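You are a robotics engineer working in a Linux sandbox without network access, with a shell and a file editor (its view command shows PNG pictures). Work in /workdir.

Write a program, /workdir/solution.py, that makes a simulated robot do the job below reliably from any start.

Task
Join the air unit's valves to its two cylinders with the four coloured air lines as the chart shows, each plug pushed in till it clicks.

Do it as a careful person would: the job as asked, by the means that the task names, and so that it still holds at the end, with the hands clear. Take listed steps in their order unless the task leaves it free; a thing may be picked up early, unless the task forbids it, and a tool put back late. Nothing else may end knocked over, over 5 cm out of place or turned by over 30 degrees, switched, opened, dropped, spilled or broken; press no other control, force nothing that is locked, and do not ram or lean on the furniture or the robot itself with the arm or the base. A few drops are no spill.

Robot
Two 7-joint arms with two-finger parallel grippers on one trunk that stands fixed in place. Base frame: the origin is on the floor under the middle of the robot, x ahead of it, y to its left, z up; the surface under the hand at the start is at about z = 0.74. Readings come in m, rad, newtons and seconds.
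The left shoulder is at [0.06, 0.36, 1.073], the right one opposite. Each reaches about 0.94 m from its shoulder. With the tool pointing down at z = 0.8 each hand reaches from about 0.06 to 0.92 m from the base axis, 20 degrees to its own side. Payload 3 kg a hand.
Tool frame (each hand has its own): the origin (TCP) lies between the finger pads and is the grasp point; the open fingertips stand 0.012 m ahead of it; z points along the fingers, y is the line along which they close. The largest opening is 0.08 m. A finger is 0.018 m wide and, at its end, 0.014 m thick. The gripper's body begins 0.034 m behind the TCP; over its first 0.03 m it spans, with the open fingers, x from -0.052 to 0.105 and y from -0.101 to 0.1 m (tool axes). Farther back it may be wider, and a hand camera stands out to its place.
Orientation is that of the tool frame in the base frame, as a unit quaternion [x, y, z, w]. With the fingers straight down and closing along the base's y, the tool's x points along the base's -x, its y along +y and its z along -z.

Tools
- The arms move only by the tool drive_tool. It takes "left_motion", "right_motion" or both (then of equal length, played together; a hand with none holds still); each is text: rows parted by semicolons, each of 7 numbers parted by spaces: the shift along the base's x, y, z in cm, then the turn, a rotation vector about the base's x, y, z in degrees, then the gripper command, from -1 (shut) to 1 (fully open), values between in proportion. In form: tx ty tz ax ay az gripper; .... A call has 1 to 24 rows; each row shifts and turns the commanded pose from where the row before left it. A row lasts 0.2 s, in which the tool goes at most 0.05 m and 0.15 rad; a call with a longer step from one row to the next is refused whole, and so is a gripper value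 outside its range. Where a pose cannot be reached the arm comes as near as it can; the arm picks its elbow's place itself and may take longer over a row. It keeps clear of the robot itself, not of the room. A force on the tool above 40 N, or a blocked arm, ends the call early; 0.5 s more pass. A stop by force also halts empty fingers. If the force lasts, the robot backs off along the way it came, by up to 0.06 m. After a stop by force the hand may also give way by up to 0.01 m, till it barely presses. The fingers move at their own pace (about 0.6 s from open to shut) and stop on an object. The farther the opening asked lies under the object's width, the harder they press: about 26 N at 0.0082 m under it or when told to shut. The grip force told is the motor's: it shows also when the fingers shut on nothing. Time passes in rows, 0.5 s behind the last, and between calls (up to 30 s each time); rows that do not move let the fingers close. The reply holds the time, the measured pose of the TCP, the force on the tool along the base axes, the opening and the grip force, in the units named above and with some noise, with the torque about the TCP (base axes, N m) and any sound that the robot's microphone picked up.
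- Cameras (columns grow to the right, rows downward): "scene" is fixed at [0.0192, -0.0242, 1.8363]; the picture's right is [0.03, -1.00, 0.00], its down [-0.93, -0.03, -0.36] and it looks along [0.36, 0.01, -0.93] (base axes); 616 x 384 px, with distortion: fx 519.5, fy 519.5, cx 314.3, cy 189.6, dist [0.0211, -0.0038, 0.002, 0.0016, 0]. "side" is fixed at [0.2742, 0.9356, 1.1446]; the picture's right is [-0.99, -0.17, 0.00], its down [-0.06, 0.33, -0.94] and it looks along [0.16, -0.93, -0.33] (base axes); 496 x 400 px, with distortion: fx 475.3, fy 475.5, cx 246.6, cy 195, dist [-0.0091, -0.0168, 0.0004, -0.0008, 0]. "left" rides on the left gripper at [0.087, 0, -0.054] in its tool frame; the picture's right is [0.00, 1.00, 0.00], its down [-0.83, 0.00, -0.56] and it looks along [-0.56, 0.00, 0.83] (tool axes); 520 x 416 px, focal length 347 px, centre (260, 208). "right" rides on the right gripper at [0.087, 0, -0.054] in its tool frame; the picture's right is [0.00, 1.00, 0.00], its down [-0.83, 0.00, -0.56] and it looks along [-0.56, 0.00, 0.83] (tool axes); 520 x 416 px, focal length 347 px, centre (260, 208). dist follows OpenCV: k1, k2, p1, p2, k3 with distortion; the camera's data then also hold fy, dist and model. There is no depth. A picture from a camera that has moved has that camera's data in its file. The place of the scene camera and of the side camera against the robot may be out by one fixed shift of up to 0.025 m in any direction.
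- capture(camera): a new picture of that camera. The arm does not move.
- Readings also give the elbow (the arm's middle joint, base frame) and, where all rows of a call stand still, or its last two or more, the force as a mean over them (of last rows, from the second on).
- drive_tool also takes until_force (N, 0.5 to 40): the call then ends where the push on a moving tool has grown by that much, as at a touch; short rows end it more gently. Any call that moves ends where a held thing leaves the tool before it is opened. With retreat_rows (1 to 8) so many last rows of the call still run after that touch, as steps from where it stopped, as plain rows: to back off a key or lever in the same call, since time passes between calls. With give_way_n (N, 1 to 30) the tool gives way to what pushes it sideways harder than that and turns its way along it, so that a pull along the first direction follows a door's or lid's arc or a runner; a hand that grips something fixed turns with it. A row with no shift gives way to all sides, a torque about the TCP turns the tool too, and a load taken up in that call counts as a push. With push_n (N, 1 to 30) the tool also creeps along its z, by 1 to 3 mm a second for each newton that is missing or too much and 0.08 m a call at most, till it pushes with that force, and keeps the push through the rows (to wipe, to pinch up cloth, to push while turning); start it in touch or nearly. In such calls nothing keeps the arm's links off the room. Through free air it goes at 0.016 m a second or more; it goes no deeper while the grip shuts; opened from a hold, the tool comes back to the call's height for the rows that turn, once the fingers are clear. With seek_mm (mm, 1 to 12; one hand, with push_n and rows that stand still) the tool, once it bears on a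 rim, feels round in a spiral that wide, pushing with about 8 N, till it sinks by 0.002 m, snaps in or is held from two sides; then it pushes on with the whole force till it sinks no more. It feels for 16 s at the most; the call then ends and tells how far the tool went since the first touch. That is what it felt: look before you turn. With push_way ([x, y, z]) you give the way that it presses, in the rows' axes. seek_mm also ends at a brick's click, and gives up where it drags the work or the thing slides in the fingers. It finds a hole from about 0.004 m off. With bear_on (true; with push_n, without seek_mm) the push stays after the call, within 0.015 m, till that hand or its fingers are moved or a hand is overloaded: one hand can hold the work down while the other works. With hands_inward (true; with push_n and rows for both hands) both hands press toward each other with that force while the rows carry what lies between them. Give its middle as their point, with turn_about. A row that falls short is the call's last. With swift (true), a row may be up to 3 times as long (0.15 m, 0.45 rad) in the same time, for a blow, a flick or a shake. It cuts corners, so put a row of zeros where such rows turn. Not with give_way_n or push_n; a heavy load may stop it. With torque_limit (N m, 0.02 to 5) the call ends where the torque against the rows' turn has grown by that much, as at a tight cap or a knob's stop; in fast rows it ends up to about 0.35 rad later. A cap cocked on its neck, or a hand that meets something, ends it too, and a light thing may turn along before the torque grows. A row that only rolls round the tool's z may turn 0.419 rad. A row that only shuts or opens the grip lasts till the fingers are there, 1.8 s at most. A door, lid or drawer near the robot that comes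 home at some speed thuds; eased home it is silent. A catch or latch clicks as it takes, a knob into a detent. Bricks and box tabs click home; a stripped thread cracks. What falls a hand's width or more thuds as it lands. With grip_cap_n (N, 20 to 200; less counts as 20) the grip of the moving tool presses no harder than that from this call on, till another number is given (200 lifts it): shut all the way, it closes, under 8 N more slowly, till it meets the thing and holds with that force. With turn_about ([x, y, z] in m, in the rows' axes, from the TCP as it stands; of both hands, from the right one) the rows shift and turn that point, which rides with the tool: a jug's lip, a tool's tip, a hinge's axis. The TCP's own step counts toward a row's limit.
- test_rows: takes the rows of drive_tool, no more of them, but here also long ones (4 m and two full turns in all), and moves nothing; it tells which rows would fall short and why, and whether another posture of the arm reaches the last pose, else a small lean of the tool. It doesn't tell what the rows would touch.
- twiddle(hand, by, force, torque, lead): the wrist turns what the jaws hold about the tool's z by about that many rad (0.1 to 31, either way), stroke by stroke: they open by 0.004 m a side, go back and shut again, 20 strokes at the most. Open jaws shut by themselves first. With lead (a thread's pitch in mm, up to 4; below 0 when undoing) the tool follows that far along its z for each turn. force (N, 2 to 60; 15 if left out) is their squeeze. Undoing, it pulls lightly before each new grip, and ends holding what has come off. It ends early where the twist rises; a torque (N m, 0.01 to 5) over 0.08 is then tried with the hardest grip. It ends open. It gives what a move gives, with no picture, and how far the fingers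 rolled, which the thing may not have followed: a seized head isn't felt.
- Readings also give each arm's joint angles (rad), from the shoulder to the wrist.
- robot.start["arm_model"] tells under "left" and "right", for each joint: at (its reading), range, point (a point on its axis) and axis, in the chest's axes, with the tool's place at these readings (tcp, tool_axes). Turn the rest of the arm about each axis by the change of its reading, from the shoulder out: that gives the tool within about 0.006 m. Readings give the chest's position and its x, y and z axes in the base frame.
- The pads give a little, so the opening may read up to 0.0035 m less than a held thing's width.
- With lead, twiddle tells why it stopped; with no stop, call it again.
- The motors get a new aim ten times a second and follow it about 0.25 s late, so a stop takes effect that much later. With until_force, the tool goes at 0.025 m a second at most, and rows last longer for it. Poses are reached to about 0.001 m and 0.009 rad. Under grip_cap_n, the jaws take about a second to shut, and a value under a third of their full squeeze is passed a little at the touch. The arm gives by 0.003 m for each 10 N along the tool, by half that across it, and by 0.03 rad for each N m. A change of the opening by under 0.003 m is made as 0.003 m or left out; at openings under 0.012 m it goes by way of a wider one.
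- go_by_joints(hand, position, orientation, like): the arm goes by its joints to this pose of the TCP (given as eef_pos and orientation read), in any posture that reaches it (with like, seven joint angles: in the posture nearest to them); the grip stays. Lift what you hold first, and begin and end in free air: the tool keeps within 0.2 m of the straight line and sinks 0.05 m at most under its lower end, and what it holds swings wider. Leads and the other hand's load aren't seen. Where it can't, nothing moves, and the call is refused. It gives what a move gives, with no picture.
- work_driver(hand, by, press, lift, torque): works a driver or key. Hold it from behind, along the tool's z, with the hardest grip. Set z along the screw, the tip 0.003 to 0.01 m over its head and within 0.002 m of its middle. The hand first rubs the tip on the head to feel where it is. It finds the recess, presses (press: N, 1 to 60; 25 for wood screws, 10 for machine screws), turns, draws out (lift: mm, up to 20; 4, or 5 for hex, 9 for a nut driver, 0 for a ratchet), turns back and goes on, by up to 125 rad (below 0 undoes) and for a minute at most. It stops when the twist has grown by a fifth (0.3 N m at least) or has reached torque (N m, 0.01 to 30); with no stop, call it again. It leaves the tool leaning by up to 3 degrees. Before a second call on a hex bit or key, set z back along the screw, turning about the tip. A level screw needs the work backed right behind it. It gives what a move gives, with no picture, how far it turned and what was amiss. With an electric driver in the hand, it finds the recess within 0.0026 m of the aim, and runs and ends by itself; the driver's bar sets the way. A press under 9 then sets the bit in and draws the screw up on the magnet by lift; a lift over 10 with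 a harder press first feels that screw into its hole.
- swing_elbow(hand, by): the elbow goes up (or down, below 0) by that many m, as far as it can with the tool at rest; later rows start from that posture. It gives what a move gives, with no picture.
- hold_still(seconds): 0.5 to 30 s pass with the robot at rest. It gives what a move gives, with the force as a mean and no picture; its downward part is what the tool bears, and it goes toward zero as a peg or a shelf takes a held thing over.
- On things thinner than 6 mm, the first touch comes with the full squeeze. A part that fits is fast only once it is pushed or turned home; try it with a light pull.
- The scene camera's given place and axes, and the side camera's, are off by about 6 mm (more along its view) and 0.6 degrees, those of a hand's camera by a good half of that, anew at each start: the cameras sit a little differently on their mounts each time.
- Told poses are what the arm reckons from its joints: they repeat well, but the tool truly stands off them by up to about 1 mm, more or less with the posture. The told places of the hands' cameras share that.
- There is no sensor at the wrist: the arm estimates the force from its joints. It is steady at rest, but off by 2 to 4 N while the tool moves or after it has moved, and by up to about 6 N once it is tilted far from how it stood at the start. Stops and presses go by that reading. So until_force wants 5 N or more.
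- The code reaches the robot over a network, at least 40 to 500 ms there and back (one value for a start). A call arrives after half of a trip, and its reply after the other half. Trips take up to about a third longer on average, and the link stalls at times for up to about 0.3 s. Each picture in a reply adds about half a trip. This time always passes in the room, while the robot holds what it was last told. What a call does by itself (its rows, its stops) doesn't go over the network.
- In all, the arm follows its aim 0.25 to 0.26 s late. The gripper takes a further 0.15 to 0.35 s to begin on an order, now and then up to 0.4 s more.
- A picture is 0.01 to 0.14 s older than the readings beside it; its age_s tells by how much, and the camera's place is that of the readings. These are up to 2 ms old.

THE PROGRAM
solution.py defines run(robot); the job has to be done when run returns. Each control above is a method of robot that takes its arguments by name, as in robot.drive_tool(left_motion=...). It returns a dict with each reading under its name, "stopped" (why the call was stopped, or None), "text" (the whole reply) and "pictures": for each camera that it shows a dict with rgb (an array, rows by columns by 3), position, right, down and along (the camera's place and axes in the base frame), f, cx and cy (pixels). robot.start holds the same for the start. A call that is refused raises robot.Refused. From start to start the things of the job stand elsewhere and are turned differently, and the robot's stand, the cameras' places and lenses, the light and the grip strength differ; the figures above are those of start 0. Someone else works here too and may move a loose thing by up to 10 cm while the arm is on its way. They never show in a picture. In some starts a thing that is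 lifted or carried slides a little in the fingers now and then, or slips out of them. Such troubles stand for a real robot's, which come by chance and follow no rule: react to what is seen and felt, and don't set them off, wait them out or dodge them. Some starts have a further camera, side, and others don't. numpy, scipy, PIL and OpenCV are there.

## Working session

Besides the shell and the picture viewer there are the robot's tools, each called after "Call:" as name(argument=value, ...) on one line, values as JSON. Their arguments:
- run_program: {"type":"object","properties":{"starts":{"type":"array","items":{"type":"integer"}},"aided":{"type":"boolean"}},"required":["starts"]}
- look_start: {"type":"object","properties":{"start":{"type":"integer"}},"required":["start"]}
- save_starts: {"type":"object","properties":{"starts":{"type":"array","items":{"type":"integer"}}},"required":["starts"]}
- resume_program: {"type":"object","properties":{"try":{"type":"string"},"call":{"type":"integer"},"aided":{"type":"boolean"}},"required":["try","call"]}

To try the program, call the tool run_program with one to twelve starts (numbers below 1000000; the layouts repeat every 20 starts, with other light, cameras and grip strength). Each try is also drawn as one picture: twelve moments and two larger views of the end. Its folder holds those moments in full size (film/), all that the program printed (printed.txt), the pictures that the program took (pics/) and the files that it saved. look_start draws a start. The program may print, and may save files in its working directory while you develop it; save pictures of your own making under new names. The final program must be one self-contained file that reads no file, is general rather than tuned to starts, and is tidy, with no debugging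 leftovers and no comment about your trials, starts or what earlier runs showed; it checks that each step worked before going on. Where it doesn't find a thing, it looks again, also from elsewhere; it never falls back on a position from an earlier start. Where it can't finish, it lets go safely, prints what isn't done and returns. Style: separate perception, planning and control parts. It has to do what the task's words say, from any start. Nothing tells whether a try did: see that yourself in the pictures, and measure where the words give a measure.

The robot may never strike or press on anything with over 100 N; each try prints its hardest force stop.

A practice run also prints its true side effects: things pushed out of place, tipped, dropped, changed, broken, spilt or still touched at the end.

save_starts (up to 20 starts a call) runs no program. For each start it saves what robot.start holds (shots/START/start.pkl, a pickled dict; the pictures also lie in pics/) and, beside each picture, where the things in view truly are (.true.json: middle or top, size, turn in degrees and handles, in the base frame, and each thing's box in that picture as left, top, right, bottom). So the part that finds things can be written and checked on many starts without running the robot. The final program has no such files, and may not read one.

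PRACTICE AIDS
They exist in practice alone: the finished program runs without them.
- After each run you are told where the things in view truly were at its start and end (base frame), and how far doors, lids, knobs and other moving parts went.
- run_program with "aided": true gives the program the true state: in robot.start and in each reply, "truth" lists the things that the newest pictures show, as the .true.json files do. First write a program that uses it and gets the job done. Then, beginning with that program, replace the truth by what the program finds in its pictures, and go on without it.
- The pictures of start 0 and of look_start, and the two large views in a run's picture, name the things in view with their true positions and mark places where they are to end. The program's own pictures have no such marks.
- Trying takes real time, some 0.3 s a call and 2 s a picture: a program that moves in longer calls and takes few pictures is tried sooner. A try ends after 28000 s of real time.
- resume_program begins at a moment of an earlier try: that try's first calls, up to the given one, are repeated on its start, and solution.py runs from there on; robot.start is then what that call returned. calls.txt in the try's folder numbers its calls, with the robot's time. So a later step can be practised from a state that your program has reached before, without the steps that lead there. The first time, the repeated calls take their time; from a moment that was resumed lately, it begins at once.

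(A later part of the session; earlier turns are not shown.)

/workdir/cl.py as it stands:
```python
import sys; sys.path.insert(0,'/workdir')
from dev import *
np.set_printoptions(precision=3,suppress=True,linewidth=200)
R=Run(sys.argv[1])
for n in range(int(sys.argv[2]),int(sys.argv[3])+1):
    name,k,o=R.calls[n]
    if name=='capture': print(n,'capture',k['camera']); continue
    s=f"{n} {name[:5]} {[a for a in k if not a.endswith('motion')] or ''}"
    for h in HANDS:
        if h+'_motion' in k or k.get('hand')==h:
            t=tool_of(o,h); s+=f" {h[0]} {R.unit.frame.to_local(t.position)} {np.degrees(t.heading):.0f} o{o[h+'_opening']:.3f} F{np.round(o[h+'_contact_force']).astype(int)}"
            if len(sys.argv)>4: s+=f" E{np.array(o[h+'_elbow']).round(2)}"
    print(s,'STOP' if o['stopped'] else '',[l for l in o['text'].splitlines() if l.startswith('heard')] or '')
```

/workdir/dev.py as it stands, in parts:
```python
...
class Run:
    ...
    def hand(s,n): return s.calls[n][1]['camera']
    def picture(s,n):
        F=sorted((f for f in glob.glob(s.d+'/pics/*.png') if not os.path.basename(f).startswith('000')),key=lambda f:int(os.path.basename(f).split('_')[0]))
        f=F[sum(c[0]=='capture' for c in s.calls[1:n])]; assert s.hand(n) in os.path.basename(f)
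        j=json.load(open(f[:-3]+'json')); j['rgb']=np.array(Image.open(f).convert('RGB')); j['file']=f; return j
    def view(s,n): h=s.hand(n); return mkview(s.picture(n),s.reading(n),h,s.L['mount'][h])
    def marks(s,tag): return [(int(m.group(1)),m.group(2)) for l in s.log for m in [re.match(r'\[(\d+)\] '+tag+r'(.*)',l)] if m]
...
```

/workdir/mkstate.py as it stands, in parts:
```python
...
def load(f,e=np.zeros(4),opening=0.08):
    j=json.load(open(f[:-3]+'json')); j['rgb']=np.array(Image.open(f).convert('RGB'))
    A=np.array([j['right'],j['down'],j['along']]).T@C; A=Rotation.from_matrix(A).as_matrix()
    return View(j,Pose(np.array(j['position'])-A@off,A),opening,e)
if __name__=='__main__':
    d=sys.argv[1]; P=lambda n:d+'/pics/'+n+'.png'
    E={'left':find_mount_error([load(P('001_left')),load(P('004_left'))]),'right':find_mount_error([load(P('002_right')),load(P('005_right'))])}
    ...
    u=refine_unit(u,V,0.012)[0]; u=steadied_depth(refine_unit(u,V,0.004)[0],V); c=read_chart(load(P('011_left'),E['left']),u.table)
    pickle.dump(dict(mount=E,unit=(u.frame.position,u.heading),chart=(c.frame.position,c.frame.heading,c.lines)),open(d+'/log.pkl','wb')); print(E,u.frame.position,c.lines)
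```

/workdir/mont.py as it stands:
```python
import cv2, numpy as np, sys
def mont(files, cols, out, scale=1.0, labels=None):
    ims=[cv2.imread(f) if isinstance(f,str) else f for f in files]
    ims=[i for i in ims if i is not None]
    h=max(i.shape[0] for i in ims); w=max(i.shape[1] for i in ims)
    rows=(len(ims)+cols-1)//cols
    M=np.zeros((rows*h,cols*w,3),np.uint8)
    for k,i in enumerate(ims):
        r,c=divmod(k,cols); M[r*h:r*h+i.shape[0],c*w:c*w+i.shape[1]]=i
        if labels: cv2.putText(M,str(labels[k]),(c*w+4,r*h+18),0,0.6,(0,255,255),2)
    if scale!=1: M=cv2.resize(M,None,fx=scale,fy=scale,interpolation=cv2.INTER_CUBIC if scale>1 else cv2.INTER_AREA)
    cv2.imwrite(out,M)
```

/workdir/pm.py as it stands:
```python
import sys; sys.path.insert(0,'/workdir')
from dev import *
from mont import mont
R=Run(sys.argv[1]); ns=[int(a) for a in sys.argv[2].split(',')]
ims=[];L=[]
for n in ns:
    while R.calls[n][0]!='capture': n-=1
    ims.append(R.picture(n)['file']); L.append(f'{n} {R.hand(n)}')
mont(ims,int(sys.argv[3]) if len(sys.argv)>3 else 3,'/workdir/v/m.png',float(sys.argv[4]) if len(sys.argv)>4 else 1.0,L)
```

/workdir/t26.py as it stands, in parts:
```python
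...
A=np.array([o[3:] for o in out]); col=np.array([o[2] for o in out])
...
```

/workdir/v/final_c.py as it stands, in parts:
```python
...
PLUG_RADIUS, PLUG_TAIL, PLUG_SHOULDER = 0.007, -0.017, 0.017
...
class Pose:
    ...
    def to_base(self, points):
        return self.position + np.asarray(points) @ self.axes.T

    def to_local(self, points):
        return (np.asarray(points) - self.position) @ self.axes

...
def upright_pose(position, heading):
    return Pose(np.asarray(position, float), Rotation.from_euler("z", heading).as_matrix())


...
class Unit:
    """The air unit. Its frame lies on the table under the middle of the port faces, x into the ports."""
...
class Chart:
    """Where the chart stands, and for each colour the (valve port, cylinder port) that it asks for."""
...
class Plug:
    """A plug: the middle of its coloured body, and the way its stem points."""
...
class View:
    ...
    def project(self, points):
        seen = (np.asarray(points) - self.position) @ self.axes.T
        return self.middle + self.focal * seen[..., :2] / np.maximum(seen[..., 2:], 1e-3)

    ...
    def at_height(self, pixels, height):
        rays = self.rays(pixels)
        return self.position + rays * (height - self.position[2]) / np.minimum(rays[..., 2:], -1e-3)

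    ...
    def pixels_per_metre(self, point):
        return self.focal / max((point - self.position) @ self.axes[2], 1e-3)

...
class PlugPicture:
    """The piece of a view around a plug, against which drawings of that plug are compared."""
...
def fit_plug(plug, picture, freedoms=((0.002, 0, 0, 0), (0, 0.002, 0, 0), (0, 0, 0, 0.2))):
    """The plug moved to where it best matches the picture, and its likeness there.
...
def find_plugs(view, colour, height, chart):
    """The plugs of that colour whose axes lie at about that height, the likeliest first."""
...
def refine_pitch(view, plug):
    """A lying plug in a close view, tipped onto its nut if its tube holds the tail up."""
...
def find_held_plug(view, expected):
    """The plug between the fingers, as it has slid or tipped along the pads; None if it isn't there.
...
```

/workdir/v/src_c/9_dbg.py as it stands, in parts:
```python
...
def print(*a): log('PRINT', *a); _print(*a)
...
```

View /workdir/v/m.png

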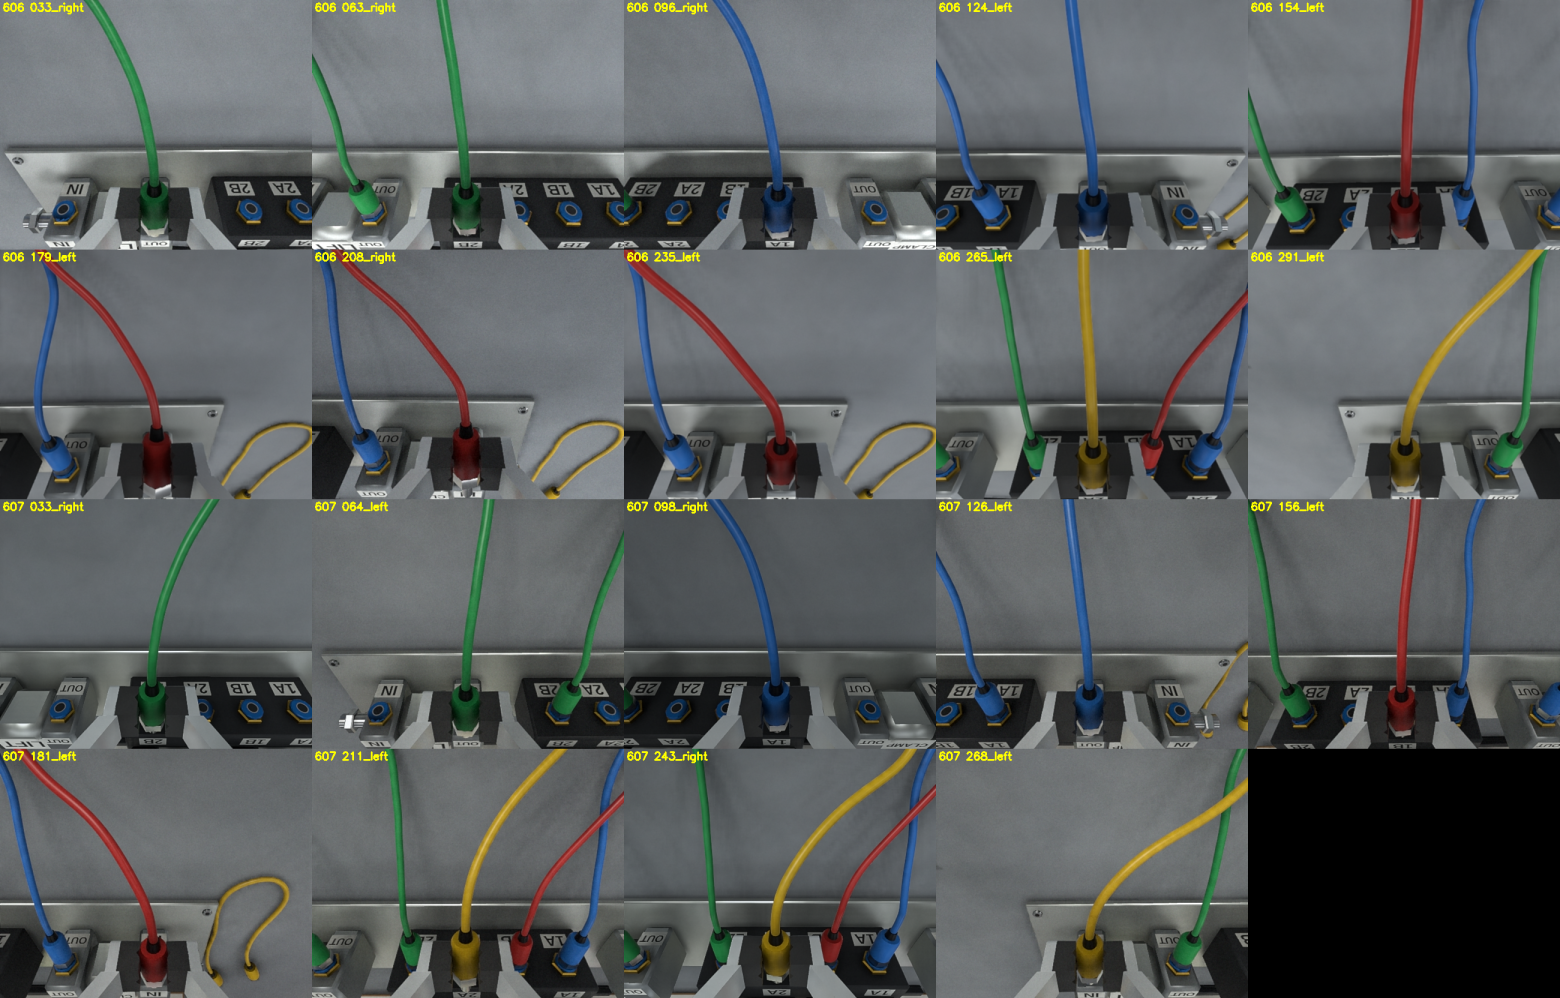

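```bash
cd /workdir; python3 mkstate.py runs/049_start606 | cut -c1-100; python3 mkstate.py runs/049_start607 | cut -c1-100; cat > t44.py <<'E'
from mkstate import *
from mont import mont
F=[];Lb=[]
for d,n in (('runs/049_start606',179),('runs/049_start606',208),('runs/049_start606',235),('runs/049_start607',211)):
    S=pickle.load(open(d+'/log.pkl','rb')); u=Unit(upright_pose(*S['unit'])); ch=Chart(upright_pose(*S['chart'][:2]),S['chart'][2])
    P=sorted(glob.glob(d+'/pics/*.png'),key=lambda f:int(os.path.basename(f).split('_')[0])); k=[int(os.path.basename(f).split('_')[0]) for f in P].index(n)
    f=P[k-1]; h='left' if 'left' in f else 'right'; V=load(f,S['mount'][h],0.04); col='red' if '606' in d else 'yellow'
    Q=find_plugs(V,col,u.table+PLUG_RADIUS,ch); p=min(Q,key=lambda p:np.linalg.norm((p.centre-V.tool.position)[:2]))
    pic=PlugPicture(V,p)
    print(f,u.frame.to_local(p.centre).round(3),round(np.degrees(p.heading)),'pitch',round(np.degrees(refine_pitch(V,p).pitch)),[round(float(fit_plug(replace(p,pitch=np.radians(a),centre=V.at_height(V.project(p.centre),p.centre[2]+0.012*abs(np.sin(np.radians(a))))),pic)[1]),3) for a in (-8,0,8,16)])
    H=load(P[k],S['mount'][h],0.0135); e=Plug(col,upright_pose(H.tool.position,H.tool.heading).to_base([0.002,0,-0.0081]),H.tool.heading); q=find_held_plug(H,e)
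    print('   held',q and ((1000*(q.centre-e.centre)).round(1),round(np.degrees(q.pitch),1)))
    F+=[f,P[k]];Lb+=[os.path.basename(f),os.path.basename(P[k])]
mont(F,4,'v/m.png',0.75,Lb)
E
python3 t44.py
```

```text
Traceback (most recent call last):
  File "/workdir/mkstate.py", line 14, in <module>
    u=refine_unit(u,V,0.012)[0]; u=steadied_depth(refine_unit(u,V,0.004)[0],V); c=read_chart(load(P('011_left'),E['left']),u.table)
                                                                                             ~~~~^^^^^^^^^^^^^^^^^^^^^^^^^
  File "/workdir/mkstate.py", line 7, in load
    j=json.load(open(f[:-3]+'json')); j['rgb']=np.array(Image.open(f).convert('RGB'))
                ~~~~^^^^^^^^^^^^^^^
FileNotFoundError: [Errno 2] No such file or directory: 'runs/049_start606/pics/011_left.json'
Traceback (most recent call last):
  File "/workdir/mkstate.py", line 14, in <module>
    u=refine_unit(u,V,0.012)[0]; u=steadied_depth(refine_unit(u,V,0.004)[0],V); c=read_chart(load(P('011_left'),E['left']),u.table)
                                                                                             ~~~~^^^^^^^^^^^^^^^^^^^^^^^^^
  File "/workdir/mkstate.py", line 7, in load
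    j=json.load(open(f[:-3]+'json')); j['rgb']=np.array(Image.open(f).convert('RGB'))
                ~~~~^^^^^^^^^^^^^^^
FileNotFoundError: [Errno 2] No such file or directory: 'runs/049_start607/pics/011_left.json'
Traceback (most recent call last):
  File "/workdir/t44.py", line 5, in <module>
    S=pickle.load(open(d+'/log.pkl','rb')); u=Unit(upright_pose(*S['unit'])); ch=Chart(upright_pose(*S['chart'][:2]),S['chart'][2])
                  ~~~~^^^^^^^^^^^^^^^^^^^
FileNotFoundError: [Errno 2] No such file or directory: 'runs/049_start606/log.pkl'
```

View /workdir/v/m.png

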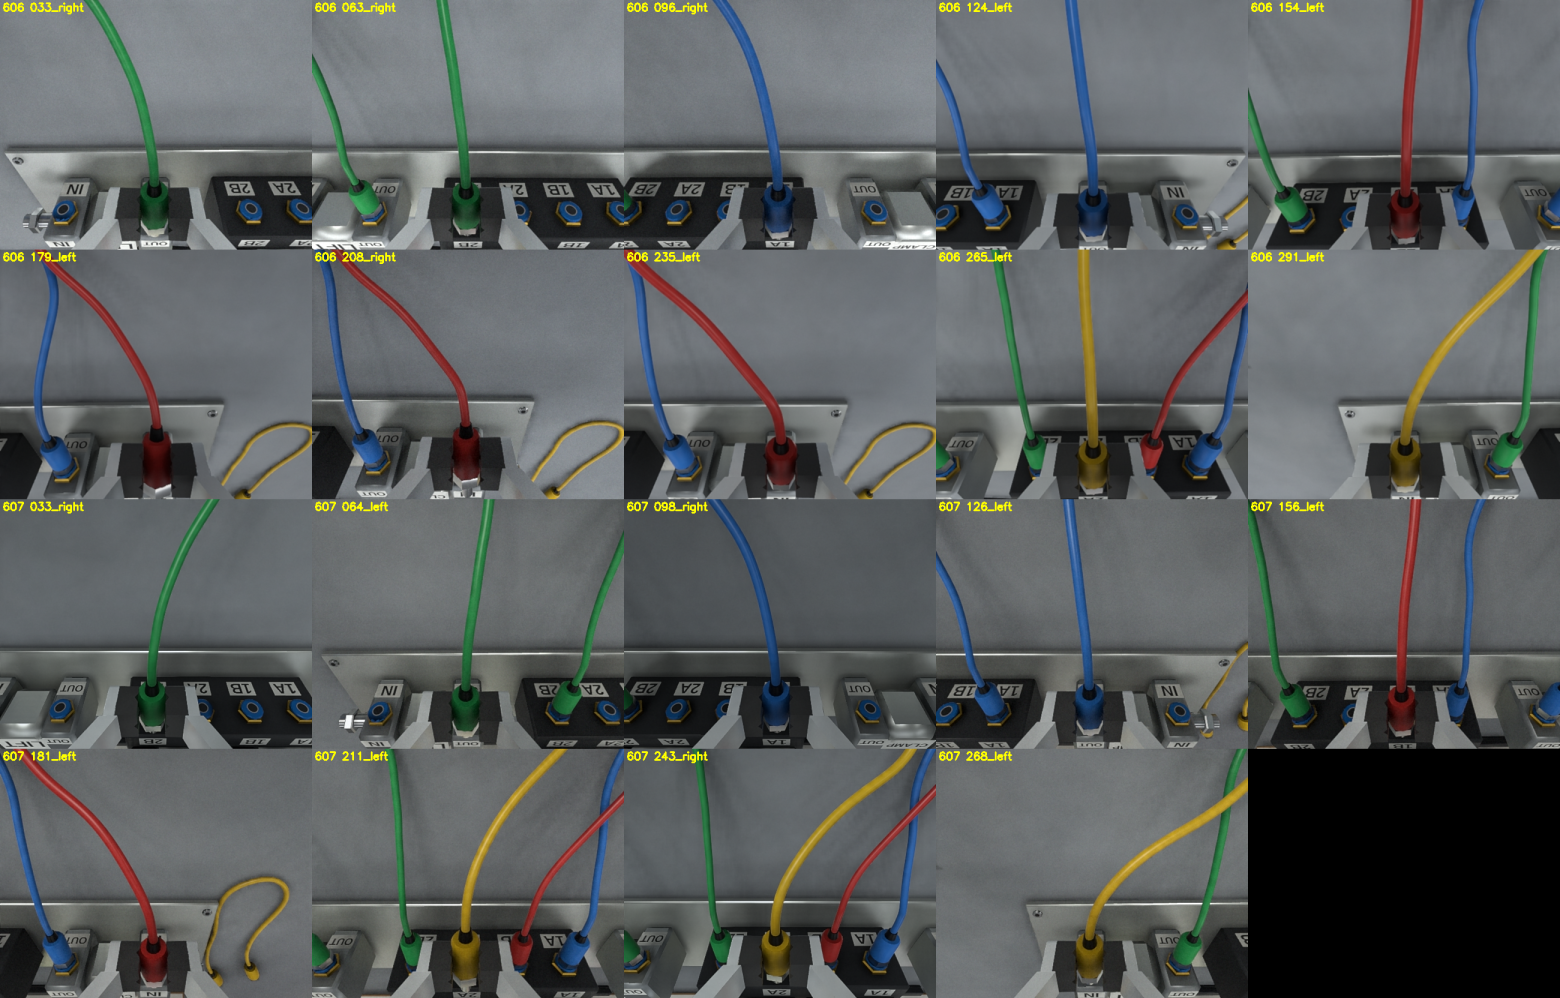

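```bash
cd /workdir; ls runs/049_start606/pics | grep png | head -12 | tr '\n' ' '; python3 - <<'E'
s=open('mkstate.py').read()
s=s.replace("P=lambda n:d+'/pics/'+n+'.png'","A=[f for f in sorted(glob.glob(d+'/pics/*.png')) if not os.path.basename(f).startswith('000')]; P=lambda n:A[{'001':0,'002':1,'004':2,'005':3,'008':4,'009':5,'011':6}[n[:3]]]")
open('mkstate.py','w').write(s)
E
python3 mkstate.py runs/049_start606 | cut -c1-100; python3 mkstate.py runs/049_start607 | cut -c1-100; python3 t44.py
```

```text
000_left.png 000_right.png 000_scene.png 000_side.png 001_left.png 002_right.png 004_left.png 005_right.png 008_left.png 009_right.png 013_left.png 015_left.png {'left': array([ 0.00033166, -0.00020378,  0.00341226, -0.00369345]), 'right': array([-0.00015331,  
{'left': array([ 5.65897556e-03,  1.22365841e-03, -1.42471556e-03,  6.20730236e-05]), 'right': array
runs/049_start606/pics/172_left.png [-0.143  0.201  0.007] 76 pitch 0 [0.871, 0.894, 0.86, 0.828]
   held (array([-0.5,  0. , -1. ]), np.float64(23.0))
runs/049_start606/pics/201_right.png [-0.121  0.182  0.007] 43 pitch 0 [0.879, 0.899, 0.863, 0.833]
   held (array([-0.6, -0. , -1.1]), np.float64(14.5))
runs/049_start606/pics/229_left.png [-0.121  0.182  0.007] 42 pitch 0 [0.877, 0.9, 0.867, 0.836]
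   held (array([-0. , -0. , -0.1]), np.float64(-0.5))
runs/049_start607/pics/199_left.png [0.094 0.311 0.007] 26 pitch 0 [0.884, 0.904, 0.892, 0.866]
   held (array([-0.8,  0. , -1.4]), np.float64(10.0))
```

Call:
run_program(starts=[612,613,614,615,616,617,618,619,20348,77125,150932,903447])

```text
start 612: the program ran to its end; ended at 804 s after 367 calls; force stops 0; side effects: none; picture: runs/050_start612/film.png
truly, at the start (base frame, m): blue air line middle [0.301, -0.396, 0.743]; blue tube plug middle [0.392, -0.36, 0.747], turned -81.0 degrees; blue tube plug middle [0.398, -0.403, 0.747], turned -81.0 degrees; red air line middle [0.397, 0.307, 0.743]; red tube plug middle [0.472, 0.369, 0.747], turned -64.0 degrees; red tube plug middle [0.492, 0.33, 0.747], turned -64.0 degrees; yellow air line middle [0.507, 0.187, 0.747]; yellow tube plug middle [0.589, 0.231, 0.747], turned -67.0 degrees; yellow tube plug middle [0.607, 0.19, 0.747], turned -67.0 degrees; green air line middle [0.501, -0.528, 0.743]; green tube plug middle [0.564, -0.454, 0.747], turned -54.0 degrees; green tube plug middle [0.59, -0.489, 0.747], turned -54.0 degrees; air line chart middle [0.729, -0.096, 0.875], turned -84.0 degrees
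truly, at the end (base frame, m): blue air line middle [0.34, 0.033, 0.761]; blue tube plug middle [0.431, 0.068, 0.782], turned -90.0 degrees; blue tube plug middle [0.431, -0.003, 0.782], turned -90.0 degrees; red air line middle [0.347, 0.048, 0.766]; red tube plug middle [0.431, 0.136, 0.782], turned -90.0 degrees; red tube plug middle [0.431, -0.041, 0.782], turned -90.0 degrees; yellow air line middle [0.351, -0.157, 0.775]; yellow tube plug middle [0.431, -0.079, 0.782], turned 90.0 degrees; yellow tube plug middle [0.431, -0.256, 0.782], turned -89.0 degrees; green air line middle [0.34, -0.153, 0.761]; green tube plug middle [0.431, -0.117, 0.782], turned -90.0 degrees; green tube plug middle [0.431, -0.188, 0.782], turned -90.0 degrees
Setback: the left hand ended 0.552 m short (stopped in row 7 (left hand): the held thing left the tool; the commanded pose is now the measured one)
Setback: the yellow plug has slid between the fingers
Setback: the yellow plug has slid between the fingers
All four lines are joined as the chart shows.

start 613: the program ran to its end; ended at 457 s after 213 calls; force stops 0; side effects: none; picture: runs/050_start613/film.png
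truly, at the start (base frame, m): blue air line middle [0.329, -0.346, 0.743]; blue tube plug middle [0.427, -0.344, 0.747], turned -102.0 degrees; blue tube plug middle [0.417, -0.387, 0.747], turned -102.0 degrees; red air line middle [0.384, 0.263, 0.743]; red tube plug middle [0.466, 0.317, 0.747], turned -70.0 degrees; red tube plug middle [0.481, 0.275, 0.747], turned -70.0 degrees; yellow air line middle [0.526, 0.173, 0.743]; yellow tube plug middle [0.621, 0.196, 0.747], turned -89.0 degrees; yellow tube plug middle [0.621, 0.152, 0.747], turned -89.0 degrees; green air line middle [0.526, -0.518, 0.743]; green tube plug middle [0.622, -0.5, 0.747], turned -93.0 degrees; green tube plug middle [0.619, -0.544, 0.747], turned -93.0 degrees; air line chart middle [0.756, -0.143, 0.875], turned -103.0 degrees
truly, at the end (base frame, m): blue air line middle [0.39, -0.015, 0.761]; blue tube plug middle [0.481, 0.018, 0.782], turned -90.0 degrees; blue tube plug middle [0.481, -0.053, 0.782], turned -90.0 degrees; red air line middle [0.397, -0.003, 0.767]; red tube plug middle [0.481, 0.086, 0.782], turned -90.0 degrees; red tube plug middle [0.481, -0.091, 0.782], turned -90.0 degrees; yellow air line middle [0.397, -0.216, 0.766]; yellow tube plug middle [0.481, -0.129, 0.782], turned -90.0 degrees; yellow tube plug middle [0.481, -0.306, 0.782], turned -90.0 degrees; green air line middle [0.39, -0.201, 0.761]; green tube plug middle [0.481, -0.167, 0.782], turned -90.0 degrees; green tube plug middle [0.481, -0.238, 0.782], turned -90.0 degrees
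All four lines are joined as the chart shows.

start 614: the program ran to its end; ended at 656 s after 240 calls; force stops 0; side effects: none; picture: runs/050_start614/film.png
truly, at the start (base frame, m): blue air line middle [0.529, -0.269, 0.743]; blue tube plug middle [0.607, -0.211, 0.747], turned -66.0 degrees; blue tube plug middle [0.625, -0.251, 0.747], turned -66.0 degrees; red air line middle [0.512, 0.399, 0.743]; red tube plug middle [0.594, 0.453, 0.747], turned -70.0 degrees; red tube plug middle [0.609, 0.412, 0.747], turned -70.0 degrees; yellow air line middle [0.29, 0.413, 0.743]; yellow tube plug middle [0.388, 0.412, 0.747], turned -103.0 degrees; yellow tube plug middle [0.377, 0.369, 0.747], turned -103.0 degrees; green air line middle [0.429, -0.222, 0.743]; green tube plug middle [0.519, -0.184, 0.747], turned -80.0 degrees; green tube plug middle [0.526, -0.227, 0.747], turned -80.0 degrees; air line chart middle [0.742, 0.121, 0.875], turned -75.0 degrees
truly, at the end (base frame, m): blue air line middle [0.341, 0.179, 0.76]; blue tube plug middle [0.432, 0.218, 0.782], turned -90.0 degrees; blue tube plug middle [0.431, 0.147, 0.782], turned -90.0 degrees; red air line middle [0.348, 0.198, 0.765]; red tube plug middle [0.432, 0.286, 0.782], turned -90.0 degrees; red tube plug middle [0.432, 0.109, 0.782], turned -90.0 degrees; yellow air line middle [0.348, -0.014, 0.767]; yellow tube plug middle [0.432, 0.071, 0.782], turned -90.0 degrees; yellow tube plug middle [0.431, -0.106, 0.782], turned -90.0 degrees; green air line middle [0.341, -0.006, 0.761]; green tube plug middle [0.432, 0.033, 0.782], turned -90.0 degrees; green tube plug middle [0.431, -0.038, 0.782], turned -90.0 degrees
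Setback: the yellow plug has slid between the fingers
All four lines are joined as the chart shows.

start 615: the program ran to its end; ended at 485 s after 219 calls; force stops 0; side effects: none; picture: runs/050_start615/film.png
truly, at the start (base frame, m): blue air line middle [0.313, -0.37, 0.743]; blue tube plug middle [0.41, -0.38, 0.747], turned -109.0 degrees; blue tube plug middle [0.395, -0.422, 0.747], turned -109.0 degrees; red air line middle [0.451, 0.318, 0.743]; red tube plug middle [0.549, 0.313, 0.747], turned -106.0 degrees; red tube plug middle [0.536, 0.271, 0.747], turned -106.0 degrees; yellow air line middle [0.329, 0.209, 0.743]; yellow tube plug middle [0.425, 0.228, 0.747], turned -92.0 degrees; yellow tube plug middle [0.423, 0.184, 0.747], turned -92.0 degrees; green air line middle [0.279, -0.509, 0.743]; green tube plug middle [0.376, -0.494, 0.747], turned -95.0 degrees; green tube plug middle [0.372, -0.538, 0.747], turned -95.0 degrees; air line chart middle [0.765, -0.11, 0.875], turned -77.0 degrees; tied tube coil middle [0.85, 0.31, 0.751], turned -160.0 degrees
truly, at the end (base frame, m): blue air line middle [0.341, -0.019, 0.761]; blue tube plug middle [0.431, 0.018, 0.782], turned -90.0 degrees; blue tube plug middle [0.431, -0.053, 0.782], turned -90.0 degrees; red air line middle [0.347, -0.002, 0.766]; red tube plug middle [0.431, 0.086, 0.782], turned -90.0 degrees; red tube plug middle [0.431, -0.091, 0.782], turned -90.0 degrees; yellow air line middle [0.347, -0.217, 0.766]; yellow tube plug middle [0.431, -0.129, 0.782], turned -90.0 degrees; yellow tube plug middle [0.431, -0.306, 0.782], turned -90.0 degrees; green air line middle [0.34, -0.201, 0.761]; green tube plug middle [0.431, -0.167, 0.782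], turned -90.0 degrees; green tube plug middle [0.431, -0.238, 0.782], turned -90.0 degrees
All four lines are joined as the chart shows.

start 616: the program ran to its end; ended at 802 s after 299 calls; force stops 0; side effects: none; picture: runs/050_start616/film.png
truly, at the start (base frame, m): blue air line middle [0.559, -0.272, 0.743]; blue tube plug middle [0.634, -0.209, 0.747], turned -63.0 degrees; blue tube plug middle [0.654, -0.248, 0.747], turned -63.0 degrees; red air line middle [0.514, 0.524, 0.743]; red tube plug middle [0.612, 0.523, 0.747], turned -103.0 degrees; red tube plug middle [0.602, 0.48, 0.747], turned -103.0 degrees; yellow air line middle [0.357, 0.418, 0.743]; yellow tube plug middle [0.455, 0.406, 0.747], turned -110.0 degrees; yellow tube plug middle [0.439, 0.364, 0.747], turned -110.0 degrees; green air line middle [0.353, -0.345, 0.743]; green tube plug middle [0.448, -0.321, 0.747], turned -89.0 degrees; green tube plug middle [0.449, -0.365, 0.747], turned -89.0 degrees; air line chart middle [0.773, 0.134, 0.875], turned -82.0 degrees
truly, at the end (base frame, m): blue air line middle [0.391, 0.185, 0.761]; blue tube plug middle [0.482, 0.218, 0.782], turned -90.0 degrees; blue tube plug middle [0.482, 0.147, 0.782], turned -90.0 degrees; red air line middle [0.398, 0.2, 0.765]; red tube plug middle [0.482, 0.286, 0.782], turned -90.0 degrees; red tube plug middle [0.482, 0.109, 0.782], turned -90.0 degrees; yellow air line middle [0.397, -0.018, 0.766]; yellow tube plug middle [0.482, 0.071, 0.782], turned -90.0 degrees; yellow tube plug middle [0.481, -0.106, 0.782], turned -90.0 degrees; green air line middle [0.39, -0.001, 0.761]; green tube plug middle [0.482, 0.033, 0.782], turned -90.0 degrees; green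 tube plug middle [0.481, -0.038, 0.782], turned -90.0 degrees
Setback: the left hand ended 0.084 m short (stopped in row 10 (left hand): the held thing left the tool; the commanded pose is now the measured one)
Setback: the red plug has slid between the fingers
Setback: the red plug has slid between the fingers
All four lines are joined as the chart shows.

start 617: the program ran to its end; ended at 620 s after 274 calls; force stops 0; side effects: none; picture: runs/050_start617/film.png
truly, at the start (base frame, m): blue air line middle [0.602, -0.332, 0.743]; blue tube plug middle [0.702, -0.334, 0.747], turned -129.0 degrees; blue tube plug middle [0.675, -0.368, 0.747], turned -129.0 degrees; red air line middle [0.389, 0.321, 0.743]; red tube plug middle [0.462, 0.387, 0.747], turned -61.0 degrees; red tube plug middle [0.483, 0.348, 0.747], turned -61.0 degrees; yellow air line middle [0.521, 0.298, 0.743]; yellow tube plug middle [0.619, 0.306, 0.747], turned -98.0 degrees; yellow tube plug middle [0.613, 0.263, 0.747], turned -98.0 degrees; green air line middle [0.419, -0.506, 0.743]; green tube plug middle [0.504, -0.458, 0.747], turned -74.0 degrees; green tube plug middle [0.516, -0.5, 0.747], turned -74.0 degrees; air line chart middle [0.753, -0.015, 0.875], turned -92.0 degrees
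truly, at the end (base frame, m): blue air line middle [0.45, 0.002, 0.761]; blue tube plug middle [0.531, 0.068, 0.782], turned -90.0 degrees; blue tube plug middle [0.531, -0.003, 0.782], turned -90.0 degrees; red air line middle [0.447, 0.045, 0.767]; red tube plug middle [0.531, 0.136, 0.782], turned -90.0 degrees; red tube plug middle [0.531, -0.041, 0.782], turned -90.0 degrees; yellow air line middle [0.448, -0.168, 0.766]; yellow tube plug middle [0.531, -0.079, 0.782], turned -90.0 degrees; yellow tube plug middle [0.531, -0.256, 0.782], turned -90.0 degrees; green air line middle [0.44, -0.155, 0.761]; green tube plug middle [0.531, -0.117, 0.782], turned -90.0 degrees; green tube plug middle [0.531, -0.188, 0.782], turned -90.0 degrees
Setback: the right hand ended 0.170 m short (stopped in row 7 (right hand): the held thing left the tool; the commanded pose is now the measured one)
All four lines are joined as the chart shows.

start 618: the program ran to its end; ended at 707 s after 323 calls; force stops 0; side effects: none; picture: runs/050_start618/film.png
truly, at the start (base frame, m): blue air line middle [0.493, -0.343, 0.743]; blue tube plug middle [0.592, -0.333, 0.747], turned -103.0 degrees; blue tube plug middle [0.582, -0.376, 0.747], turned -103.0 degrees; red air line middle [0.536, 0.229, 0.745]; red tube plug middle [0.613, 0.227, 0.747], turned -77.0 degrees; red tube plug middle [0.623, 0.184, 0.747], turned -77.0 degrees; yellow air line middle [0.459, 0.326, 0.743]; yellow tube plug middle [0.554, 0.302, 0.747], turned -117.0 degrees; yellow tube plug middle [0.534, 0.263, 0.747], turned -117.0 degrees; green air line middle [0.431, -0.409, 0.743]; green tube plug middle [0.528, -0.419, 0.747], turned -109.0 degrees; green tube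 plug middle [0.514, -0.461, 0.747], turned -109.0 degrees; air line chart middle [0.745, -0.098, 0.875], turned -82.0 degrees; tied tube coil middle [0.85, 0.36, 0.751], turned -160.0 degrees
truly, at the end (base frame, m): blue air line middle [0.341, 0.025, 0.761]; blue tube plug middle [0.431, 0.068, 0.782], turned -90.0 degrees; blue tube plug middle [0.431, -0.003, 0.782], turned -90.0 degrees; red air line middle [0.353, 0.062, 0.764]; red tube plug middle [0.432, 0.136, 0.782], turned -90.0 degrees; red tube plug middle [0.431, -0.041, 0.782], turned -90.0 degrees; yellow air line middle [0.347, -0.167, 0.766]; yellow tube plug middle [0.431, -0.079, 0.782], turned -90.0 degrees; yellow tube plug middle [0.431, -0.256, 0.782], turned -90.0 degrees; green air line middle [0.34, -0.152, 0.761]; green tube plug middle [0.431, -0.117, 0.782], turned -90.0 degrees; green tube plug middle [0.431, -0.188, 0.782], turned -90.0 degrees
All four lines are joined as the chart shows.

start 619: the program ran to its end; ended at 502 s after 227 calls; force stops 0; side effects: none; picture: runs/050_start619/film.png
truly, at the start (base frame, m): blue air line middle [0.45, -0.386, 0.743]; blue tube plug middle [0.548, -0.398, 0.747], turned -113.0 degrees; blue tube plug middle [0.53, -0.438, 0.747], turned -113.0 degrees; red air line middle [0.509, 0.393, 0.743]; red tube plug middle [0.598, 0.351, 0.747], turned -128.0 degrees; red tube plug middle [0.571, 0.316, 0.747], turned -128.0 degrees; yellow air line middle [0.573, 0.173, 0.743]; yellow tube plug middle [0.67, 0.187, 0.747], turned -95.0 degrees; yellow tube plug middle [0.667, 0.143, 0.747], turned -95.0 degrees; green air line middle [0.357, -0.551, 0.743]; green tube plug middle [0.442, -0.502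, 0.747], turned -73.0 degrees; green tube plug middle [0.455, -0.545, 0.747], turned -73.0 degrees; air line chart middle [0.694, -0.229, 0.875], turned -92.0 degrees
truly, at the end (base frame, m): blue air line middle [0.391, -0.024, 0.761]; blue tube plug middle [0.481, 0.018, 0.782], turned -90.0 degrees; blue tube plug middle [0.481, -0.053, 0.782], turned -90.0 degrees; red air line middle [0.397, -0.003, 0.766]; red tube plug middle [0.481, 0.086, 0.782], turned -90.0 degrees; red tube plug middle [0.481, -0.091, 0.782], turned -90.0 degrees; yellow air line middle [0.398, -0.218, 0.765]; yellow tube plug middle [0.481, -0.129, 0.782], turned -90.0 degrees; yellow tube plug middle [0.481, -0.306, 0.782], turned -89.0 degrees; green air line middle [0.391, -0.199, 0.76]; green tube plug middle [0.481, -0.167, 0.782], turned -90.0 degrees; green tube plug middle [0.481, -0.238, 0.782], turned -90.0 degrees
Setback: from close by, the yellow plug is not where it can be taken
All four lines are joined as the chart shows.

start 20348: the program ran to its end; ended at 496 s after 216 calls; force stops 0; side effects: none; picture: runs/050_start20348/film.png
truly, at the start (base frame, m): blue air line middle [0.314, -0.205, 0.743]; blue tube plug middle [0.41, -0.222, 0.747], turned -113.0 degrees; blue tube plug middle [0.392, -0.262, 0.747], turned -113.0 degrees; red air line middle [0.498, 0.465, 0.743]; red tube plug middle [0.595, 0.479, 0.747], turned -95.0 degrees; red tube plug middle [0.591, 0.435, 0.747], turned -95.0 degrees; yellow air line middle [0.554, 0.358, 0.743]; yellow tube plug middle [0.652, 0.361, 0.747], turned -101.0 degrees; yellow tube plug middle [0.644, 0.318, 0.747], turned -101.0 degrees; green air line middle [0.406,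 -0.357, 0.743]; green tube plug middle [0.503, -0.369, 0.747], turned -110.0 degrees; green tube plug middle [0.487, -0.411, 0.747], turned -110.0 degrees; air line chart middle [0.771, -0.076, 0.875], turned -89.0 degrees
truly, at the end (base frame, m): blue air line middle [0.391, 0.131, 0.761]; blue tube plug middle [0.482, 0.168, 0.782], turned -90.0 degrees; blue tube plug middle [0.482, 0.097, 0.782], turned -90.0 degrees; red air line middle [0.397, 0.147, 0.766]; red tube plug middle [0.482, 0.236, 0.782], turned -90.0 degrees; red tube plug middle [0.481, 0.059, 0.782], turned -90.0 degrees; yellow air line middle [0.397, -0.067, 0.766]; yellow tube plug middle [0.481, 0.021, 0.782], turned -90.0 degrees; yellow tube plug middle [0.481, -0.156, 0.782], turned -90.0 degrees; green air line middle [0.39, -0.051, 0.761]; green tube plug middle [0.481, -0.017, 0.782], turned -90.0 degrees; green tube plug middle [0.481, -0.088, 0.782], turned -90.0 degrees
All four lines are joined as the chart shows.

start 77125: the program ran to its end; ended at 473 s after 216 calls; force stops 0; side effects: none; picture: runs/050_start77125/film.png
truly, at the start (base frame, m): blue air line middle [0.509, -0.15, 0.746]; blue tube plug middle [0.605, -0.125, 0.747], turned -93.0 degrees; blue tube plug middle [0.603, -0.169, 0.747], turned -93.0 degrees; red air line middle [0.414, 0.501, 0.743]; red tube plug middle [0.496, 0.555, 0.747], turned -69.0 degrees; red tube plug middle [0.511, 0.514, 0.747], turned -69.0 degrees; yellow air line middle [0.312, 0.431, 0.743]; yellow tube plug middle [0.409, 0.442, 0.747], turned -96.0 degrees; yellow tube plug middle [0.404, 0.398, 0.747], turned -96.0 degrees; green air line middle [0.501, -0.325, 0.743]; green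 tube plug middle [0.579, -0.266, 0.747], turned -66.0 degrees; green tube plug middle [0.597, -0.306, 0.747], turned -66.0 degrees; air line chart middle [0.742, 0.122, 0.875], turned -93.0 degrees
truly, at the end (base frame, m): blue air line middle [0.341, 0.176, 0.762]; blue tube plug middle [0.431, 0.218, 0.782], turned -90.0 degrees; blue tube plug middle [0.431, 0.147, 0.782], turned -90.0 degrees; red air line middle [0.347, 0.198, 0.767]; red tube plug middle [0.431, 0.286, 0.782], turned -90.0 degrees; red tube plug middle [0.431, 0.109, 0.782], turned -90.0 degrees; yellow air line middle [0.347, -0.018, 0.766]; yellow tube plug middle [0.431, 0.071, 0.782], turned -90.0 degrees; yellow tube plug middle [0.431, -0.106, 0.782], turned -90.0 degrees; green air line middle [0.34, -0.001, 0.761]; green tube plug middle [0.431, 0.033, 0.782], turned -90.0 degrees; green tube plug middle [0.431, -0.038, 0.782], turned -90.0 degrees
All four lines are joined as the chart shows.

start 150932: the program ran to its end; ended at 858 s after 387 calls; force stops 0; side effects: none; picture: runs/050_start150932/film.png
truly, at the start (base frame, m): blue air line middle [0.301, -0.396, 0.743]; blue tube plug middle [0.392, -0.36, 0.747], turned -81.0 degrees; blue tube plug middle [0.398, -0.403, 0.747], turned -81.0 degrees; red air line middle [0.397, 0.307, 0.743]; red tube plug middle [0.472, 0.369, 0.747], turned -64.0 degrees; red tube plug middle [0.492, 0.33, 0.747], turned -64.0 degrees; yellow air line middle [0.507, 0.187, 0.747]; yellow tube plug middle [0.589, 0.231, 0.747], turned -67.0 degrees; yellow tube plug middle [0.607, 0.19, 0.747], turned -67.0 degrees; green air line middle [0.501, -0.528, 0.743]; green tube plug middle [0.564, -0.454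, 0.747], turned -54.0 degrees; green tube plug middle [0.59, -0.489, 0.747], turned -54.0 degrees; air line chart middle [0.729, -0.096, 0.875], turned -84.0 degrees; tied tube coil middle [0.85, 0.36, 0.751], turned -160.0 degrees
truly, at the end (base frame, m): blue air line middle [0.34, 0.031, 0.761]; blue tube plug middle [0.431, 0.068, 0.782], turned -90.0 degrees; blue tube plug middle [0.431, -0.003, 0.782], turned -90.0 degrees; red air line middle [0.348, 0.047, 0.766]; red tube plug middle [0.431, 0.136, 0.782], turned -90.0 degrees; red tube plug middle [0.431, -0.041, 0.782], turned -90.0 degrees; yellow air line middle [0.348, -0.163, 0.766]; yellow tube plug middle [0.431, -0.079, 0.782], turned -90.0 degrees; yellow tube plug middle [0.431, -0.256, 0.782], turned -90.0 degrees; green air line middle [0.34, -0.153, 0.76]; green tube plug middle [0.431, -0.117, 0.782], turned -90.0 degrees; green tube plug middle [0.431, -0.188, 0.782], turned -90.0 degrees
Setback: the left hand ended 0.496 m short (stopped in row 10 (left hand): the held thing left the tool; the commanded pose is now the measured one)
Setback: the yellow plug has slid between the fingers
Setback: the yellow plug has slid between the fingers
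Setback: the yellow plug has slid between the fingers
Setback: the yellow plug has slid between the fingers
All four lines are joined as the chart shows.

start 903447: the program ran to its end; ended at 528 s after 234 calls; force stops 0; side effects: none; picture: runs/050_start903447/film.png
truly, at the start (base frame, m): blue air line middle [0.485, -0.19, 0.743]; blue tube plug middle [0.58, -0.21, 0.747], turned -115.0 degrees; blue tube plug middle [0.562, -0.25, 0.747], turned -115.0 degrees; red air line middle [0.628, 0.495, 0.743]; red tube plug middle [0.726, 0.498, 0.747], turned -102.0 degrees; red tube plug middle [0.717, 0.454, 0.747], turned -102.0 degrees; yellow air line middle [0.611, 0.367, 0.743]; yellow tube plug middle [0.693, 0.403, 0.747], turned -64.0 degrees; yellow tube plug middle [0.712, 0.364, 0.747], turned -64.0 degrees; green air line middle [0.632, -0.362, 0.743]; green tube plug middle [0.696, -0.288, 0.747], turned -54.0 degrees; green tube plug middle [0.722, -0.324, 0.747], turned -54.0 degrees; air line chart middle [0.828, 0.115, 0.875], turned -90.0 degrees
truly, at the end (base frame, m): blue air line middle [0.491, 0.181, 0.76]; blue tube plug middle [0.582, 0.218, 0.782], turned -90.0 degrees; blue tube plug middle [0.582, 0.147, 0.782], turned -90.0 degrees; red air line middle [0.498, 0.197, 0.765]; red tube plug middle [0.582, 0.286, 0.782], turned -90.0 degrees; red tube plug middle [0.582, 0.109, 0.782], turned -90.0 degrees; yellow air line middle [0.499, -0.01, 0.766]; yellow tube plug middle [0.582, 0.071, 0.782], turned -90.0 degrees; yellow tube plug middle [0.581, -0.106, 0.782], turned -90.0 degrees; green air line middle [0.49, -0.001, 0.761]; green tube plug middle [0.582, 0.033, 0.782], turned -90.0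 degrees; green tube plug middle [0.581, -0.038, 0.782], turned -90.0 degrees
All four lines are joined as the chart shows.
```

```bash
cd /workdir; grep -l "left the tool" runs/0[1-5]*/printed.txt | while read f; do s=$(echo $f | sed 's/.*start\([0-9]*\).*/\1/'); echo "$(dirname $f | cut -c6-) L$((s%20)) $(grep 'left the tool' $f | cut -c14-70 | tr '\n' '|')"; done; echo; for d in runs/0[1-5]*; do s=$(echo $d | sed 's/.*start\([0-9]*\).*/\1/'); [ $((s%20)) = 12 ] && echo -n "$(basename $d) "; done; python3 pm.py 044_start432 9,293,296 3 1.0
```

```text
011_start0 L0 right hand ended 0.039 m short (stopped in row 5 (right h|
019_start116 L16 left hand ended 0.086 m short (stopped in row 10 (left ha|
021_start216 L16 left hand ended 0.076 m short (stopped in row 6 (left han|
022_start220 L0 left hand ended 0.181 m short (stopped in row 7 (left han|
022_start226 L6 left hand ended 0.077 m short (stopped in row 5 (left han|
023_start24 L4 left hand ended 0.133 m short (stopped in row 9 (left han|
023_start27 L7 left hand ended 0.079 m short (stopped in row 5 (left han|
026_start310 L10 right hand ended 0.077 m short (stopped in row 5 (right h|
030_start1207 L7 left hand ended 0.086 m short (stopped in row 4 (left han|left hand ended 0.165 m short (stopped in row 7 (left han|
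031_start12348 L8 left hand ended 0.073 m short (stopped in row 5 (left han|
031_start664 L4 left hand ended 0.081 m short (stopped in row 5 (left han|right hand ended 0.001 m short (stopped in row 6 (right h|left hand ended 0.131 m short (stopped in row 9 (left han|
031_start81241 L1 left hand ended 0.178 m short (stopped in row 8 (left han|
042_start410 L10 right hand ended 0.163 m short (stopped in row 7 (right h|right hand ended 0.061 m short (stopped in row 4 (right h|left hand ended 0.119 m short (stopped in row 9 (left han|
043_start407 L7 left hand ended 0.096 m short (stopped in row 10 (left ha|
043_start412 L12 left hand ended 0.521 m short (stopped in row 9 (left han|
044_start417 L17 left hand ended 0.024 m short (stopped in row 7 (left han|
044_start432 L12 right hand ended 0.188 m short (stopped in row 7 (right h|left hand ended 0.514 m short (stopped in row 9 (left han|
048_start444 L4 right hand ended 0.092 m short (stopped in row 10 (right |
048_start446 L6 left hand ended 0.131 m short (stopped in row 9 (left han|
049_start610 L10 left hand ended 0.078 m short (stopped in row 6 (left han|
050_start150932 L12 left hand ended 0.496 m short (stopped in row 10 (left ha|
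050_start612 L12 left hand ended 0.552 m short (stopped in row 7 (left han|
050_start616 L16 left hand ended 0.084 m short (stopped in row 10 (left ha|
050_start617 L17 right hand ended 0.170 m short (stopped in row 7 (right h|

011_start12 014_start12 021_start212 022_start252 030_start312 043_start412 044_start432 045_start432 048_start452 050_start150932 050_start612 
```

View /workdir/v/m.png

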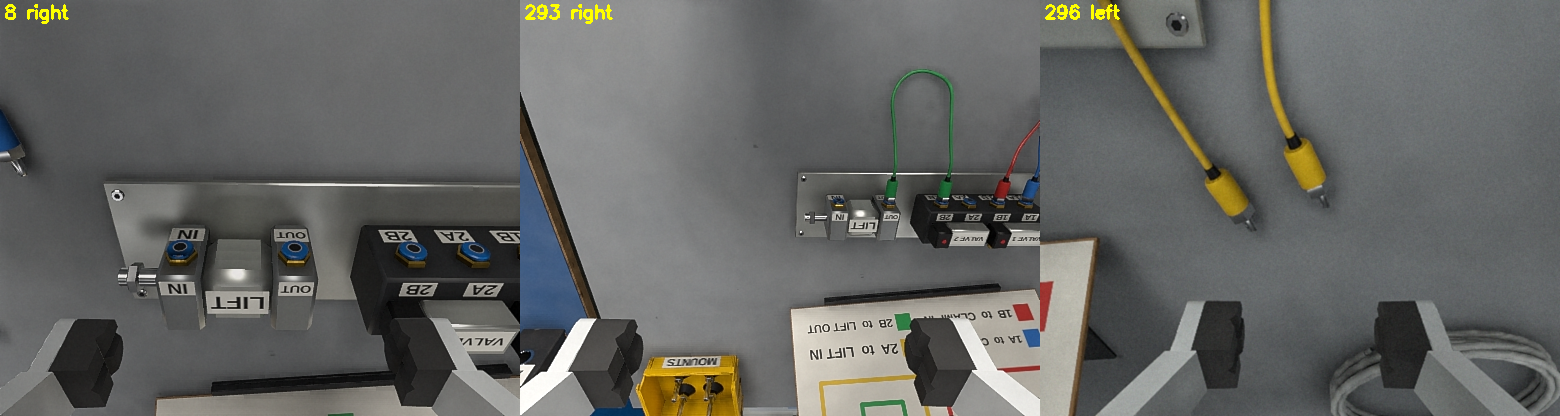

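```bash
cd /workdir; python3 - <<'E'
from dev import *
from PIL import Image
ims=[]
for r,n in (('044_start432',7),('044_start432',292),('043_start412',None)):
    R=Run(r)
    if n is None:
        n=[m for m,t in R.marks('PRINT') if 'left the tool' in t][0]; print(r,n); print(*[l for l in R.log if n-14<int(l[1:l.index(']')])<=n+16 and 'gap' not in l],sep='\n'); continue
    while R.calls[n][0]!='capture' or R.hand(n)!='left': n+=1
    V=R.view(n); c=V.project(R.unit.frame.to_base([0.05,0.25,0.01])); s=V.pixels_per_metre(R.unit.frame.to_base([0.05,0.25,0.01]))*0.11
    ims.append(Image.open(R.picture(n)['file']).convert('RGB').crop((int(c[0]-s),int(c[1]-s),int(c[0]+s),int(c[1]+s))).resize((640,640),Image.LANCZOS))
M=Image.new('RGB',(1280,640)); [M.paste(im,(640*i,0)) for i,im in enumerate(ims)]; M.save('v/m.png')
E
python3 cl.py 043_start412 255 275 | cut -c1-150
```

```text
043_start412 266
[257] ends {'yellow': [(0.142, 0.294, 23), (0.161, 0.254, 23)]}
[257] moves [('yellow', 'left', False, 4, 4.8), ('yellow', 'right', False, 4, 4.8), ('yellow', 'left', False, 4, 5.2), ('yellow', 'right', False, 4, 5.2)]
[259] grasp yellow moved [-2.  -5.3] skew 24 lean 6 open 0.03 cost 0.81 clear 0.0064 room 0.0058 cover 0.0
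[262] down False [-0.1  0.1  0.7]
[266]     heard: thud
[266]     STOP stopped in row 9 (left hand): the held thing left the tool; the commanded pose is now the measured one
[266] PRINT Setback: the left hand ended 0.521 m short (stopped in row 9 (left hand): the held thing left the tool; the commanded pose is now the measured one)
[278] ends {'yellow': [(0.064, 0.32, -40)]}
[281] ends {'yellow': [(0.064, 0.32, -32)]}
255 capture left
256 capture right
257 swing ['hand', 'by'] l [-0.14  0.28  0.39] -0 o0.080 F[0 1 0]  
258 drive  l [0.141 0.294 0.105] 11 o0.040 F[ 0  1 -1] r [-0.12  -0.52   0.369] 0 o0.080 F[2 0 4]  
259 capture left
260 drive  l [0.141 0.289 0.041] 48 o0.031 F[ 1  1 -1]  
261 drive ['until_force'] l [0.14  0.289 0.018] 48 o0.031 F[0 1 1]  
262 drive ['until_force'] l [0.14  0.289 0.016] 48 o0.031 F[1 1 1]  
263 drive  l [0.14  0.289 0.016] 48 o0.013 F[1 1 1]  
264 drive  l [0.06  0.31  0.293] 0 o0.013 F[ 0 -3 -7]  
265 drive  l [0.06  0.31  0.344] -0 o0.013 F[ -2  -2 -11]  
266 drive  l [-0.057  0.27   0.373] 0 o0.000 F[1 1 0] STOP ['heard: thud']
267 drive  l [-0.056  0.27   0.374] 0 o0.024 F[0 1 0]  
268 drive ['until_force'] l [-0.056  0.27   0.374] 0 o0.024 F[0 1 0]  
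269 drive  l [-0.056  0.27   0.374] 0 o0.080 F[0 1 0]  
270 drive ['until_force'] l [-0.056  0.27   0.374] 0 o0.080 F[0 1 0]  
271 drive  r [-0.12  -0.519  0.37 ] -0 o0.080 F[ 2 -1  2]  
272 drive  l [-0.12   0.519  0.37 ] -0 o0.080 F[ 0  0 -1]  
273 drive  l [-0.009  0.151  0.19 ] 0 o0.080 F[0 1 0] r [-0.01  -0.151  0.19 ] -0 o0.080 F[2 0 3]  
274 capture left
275 capture right
```

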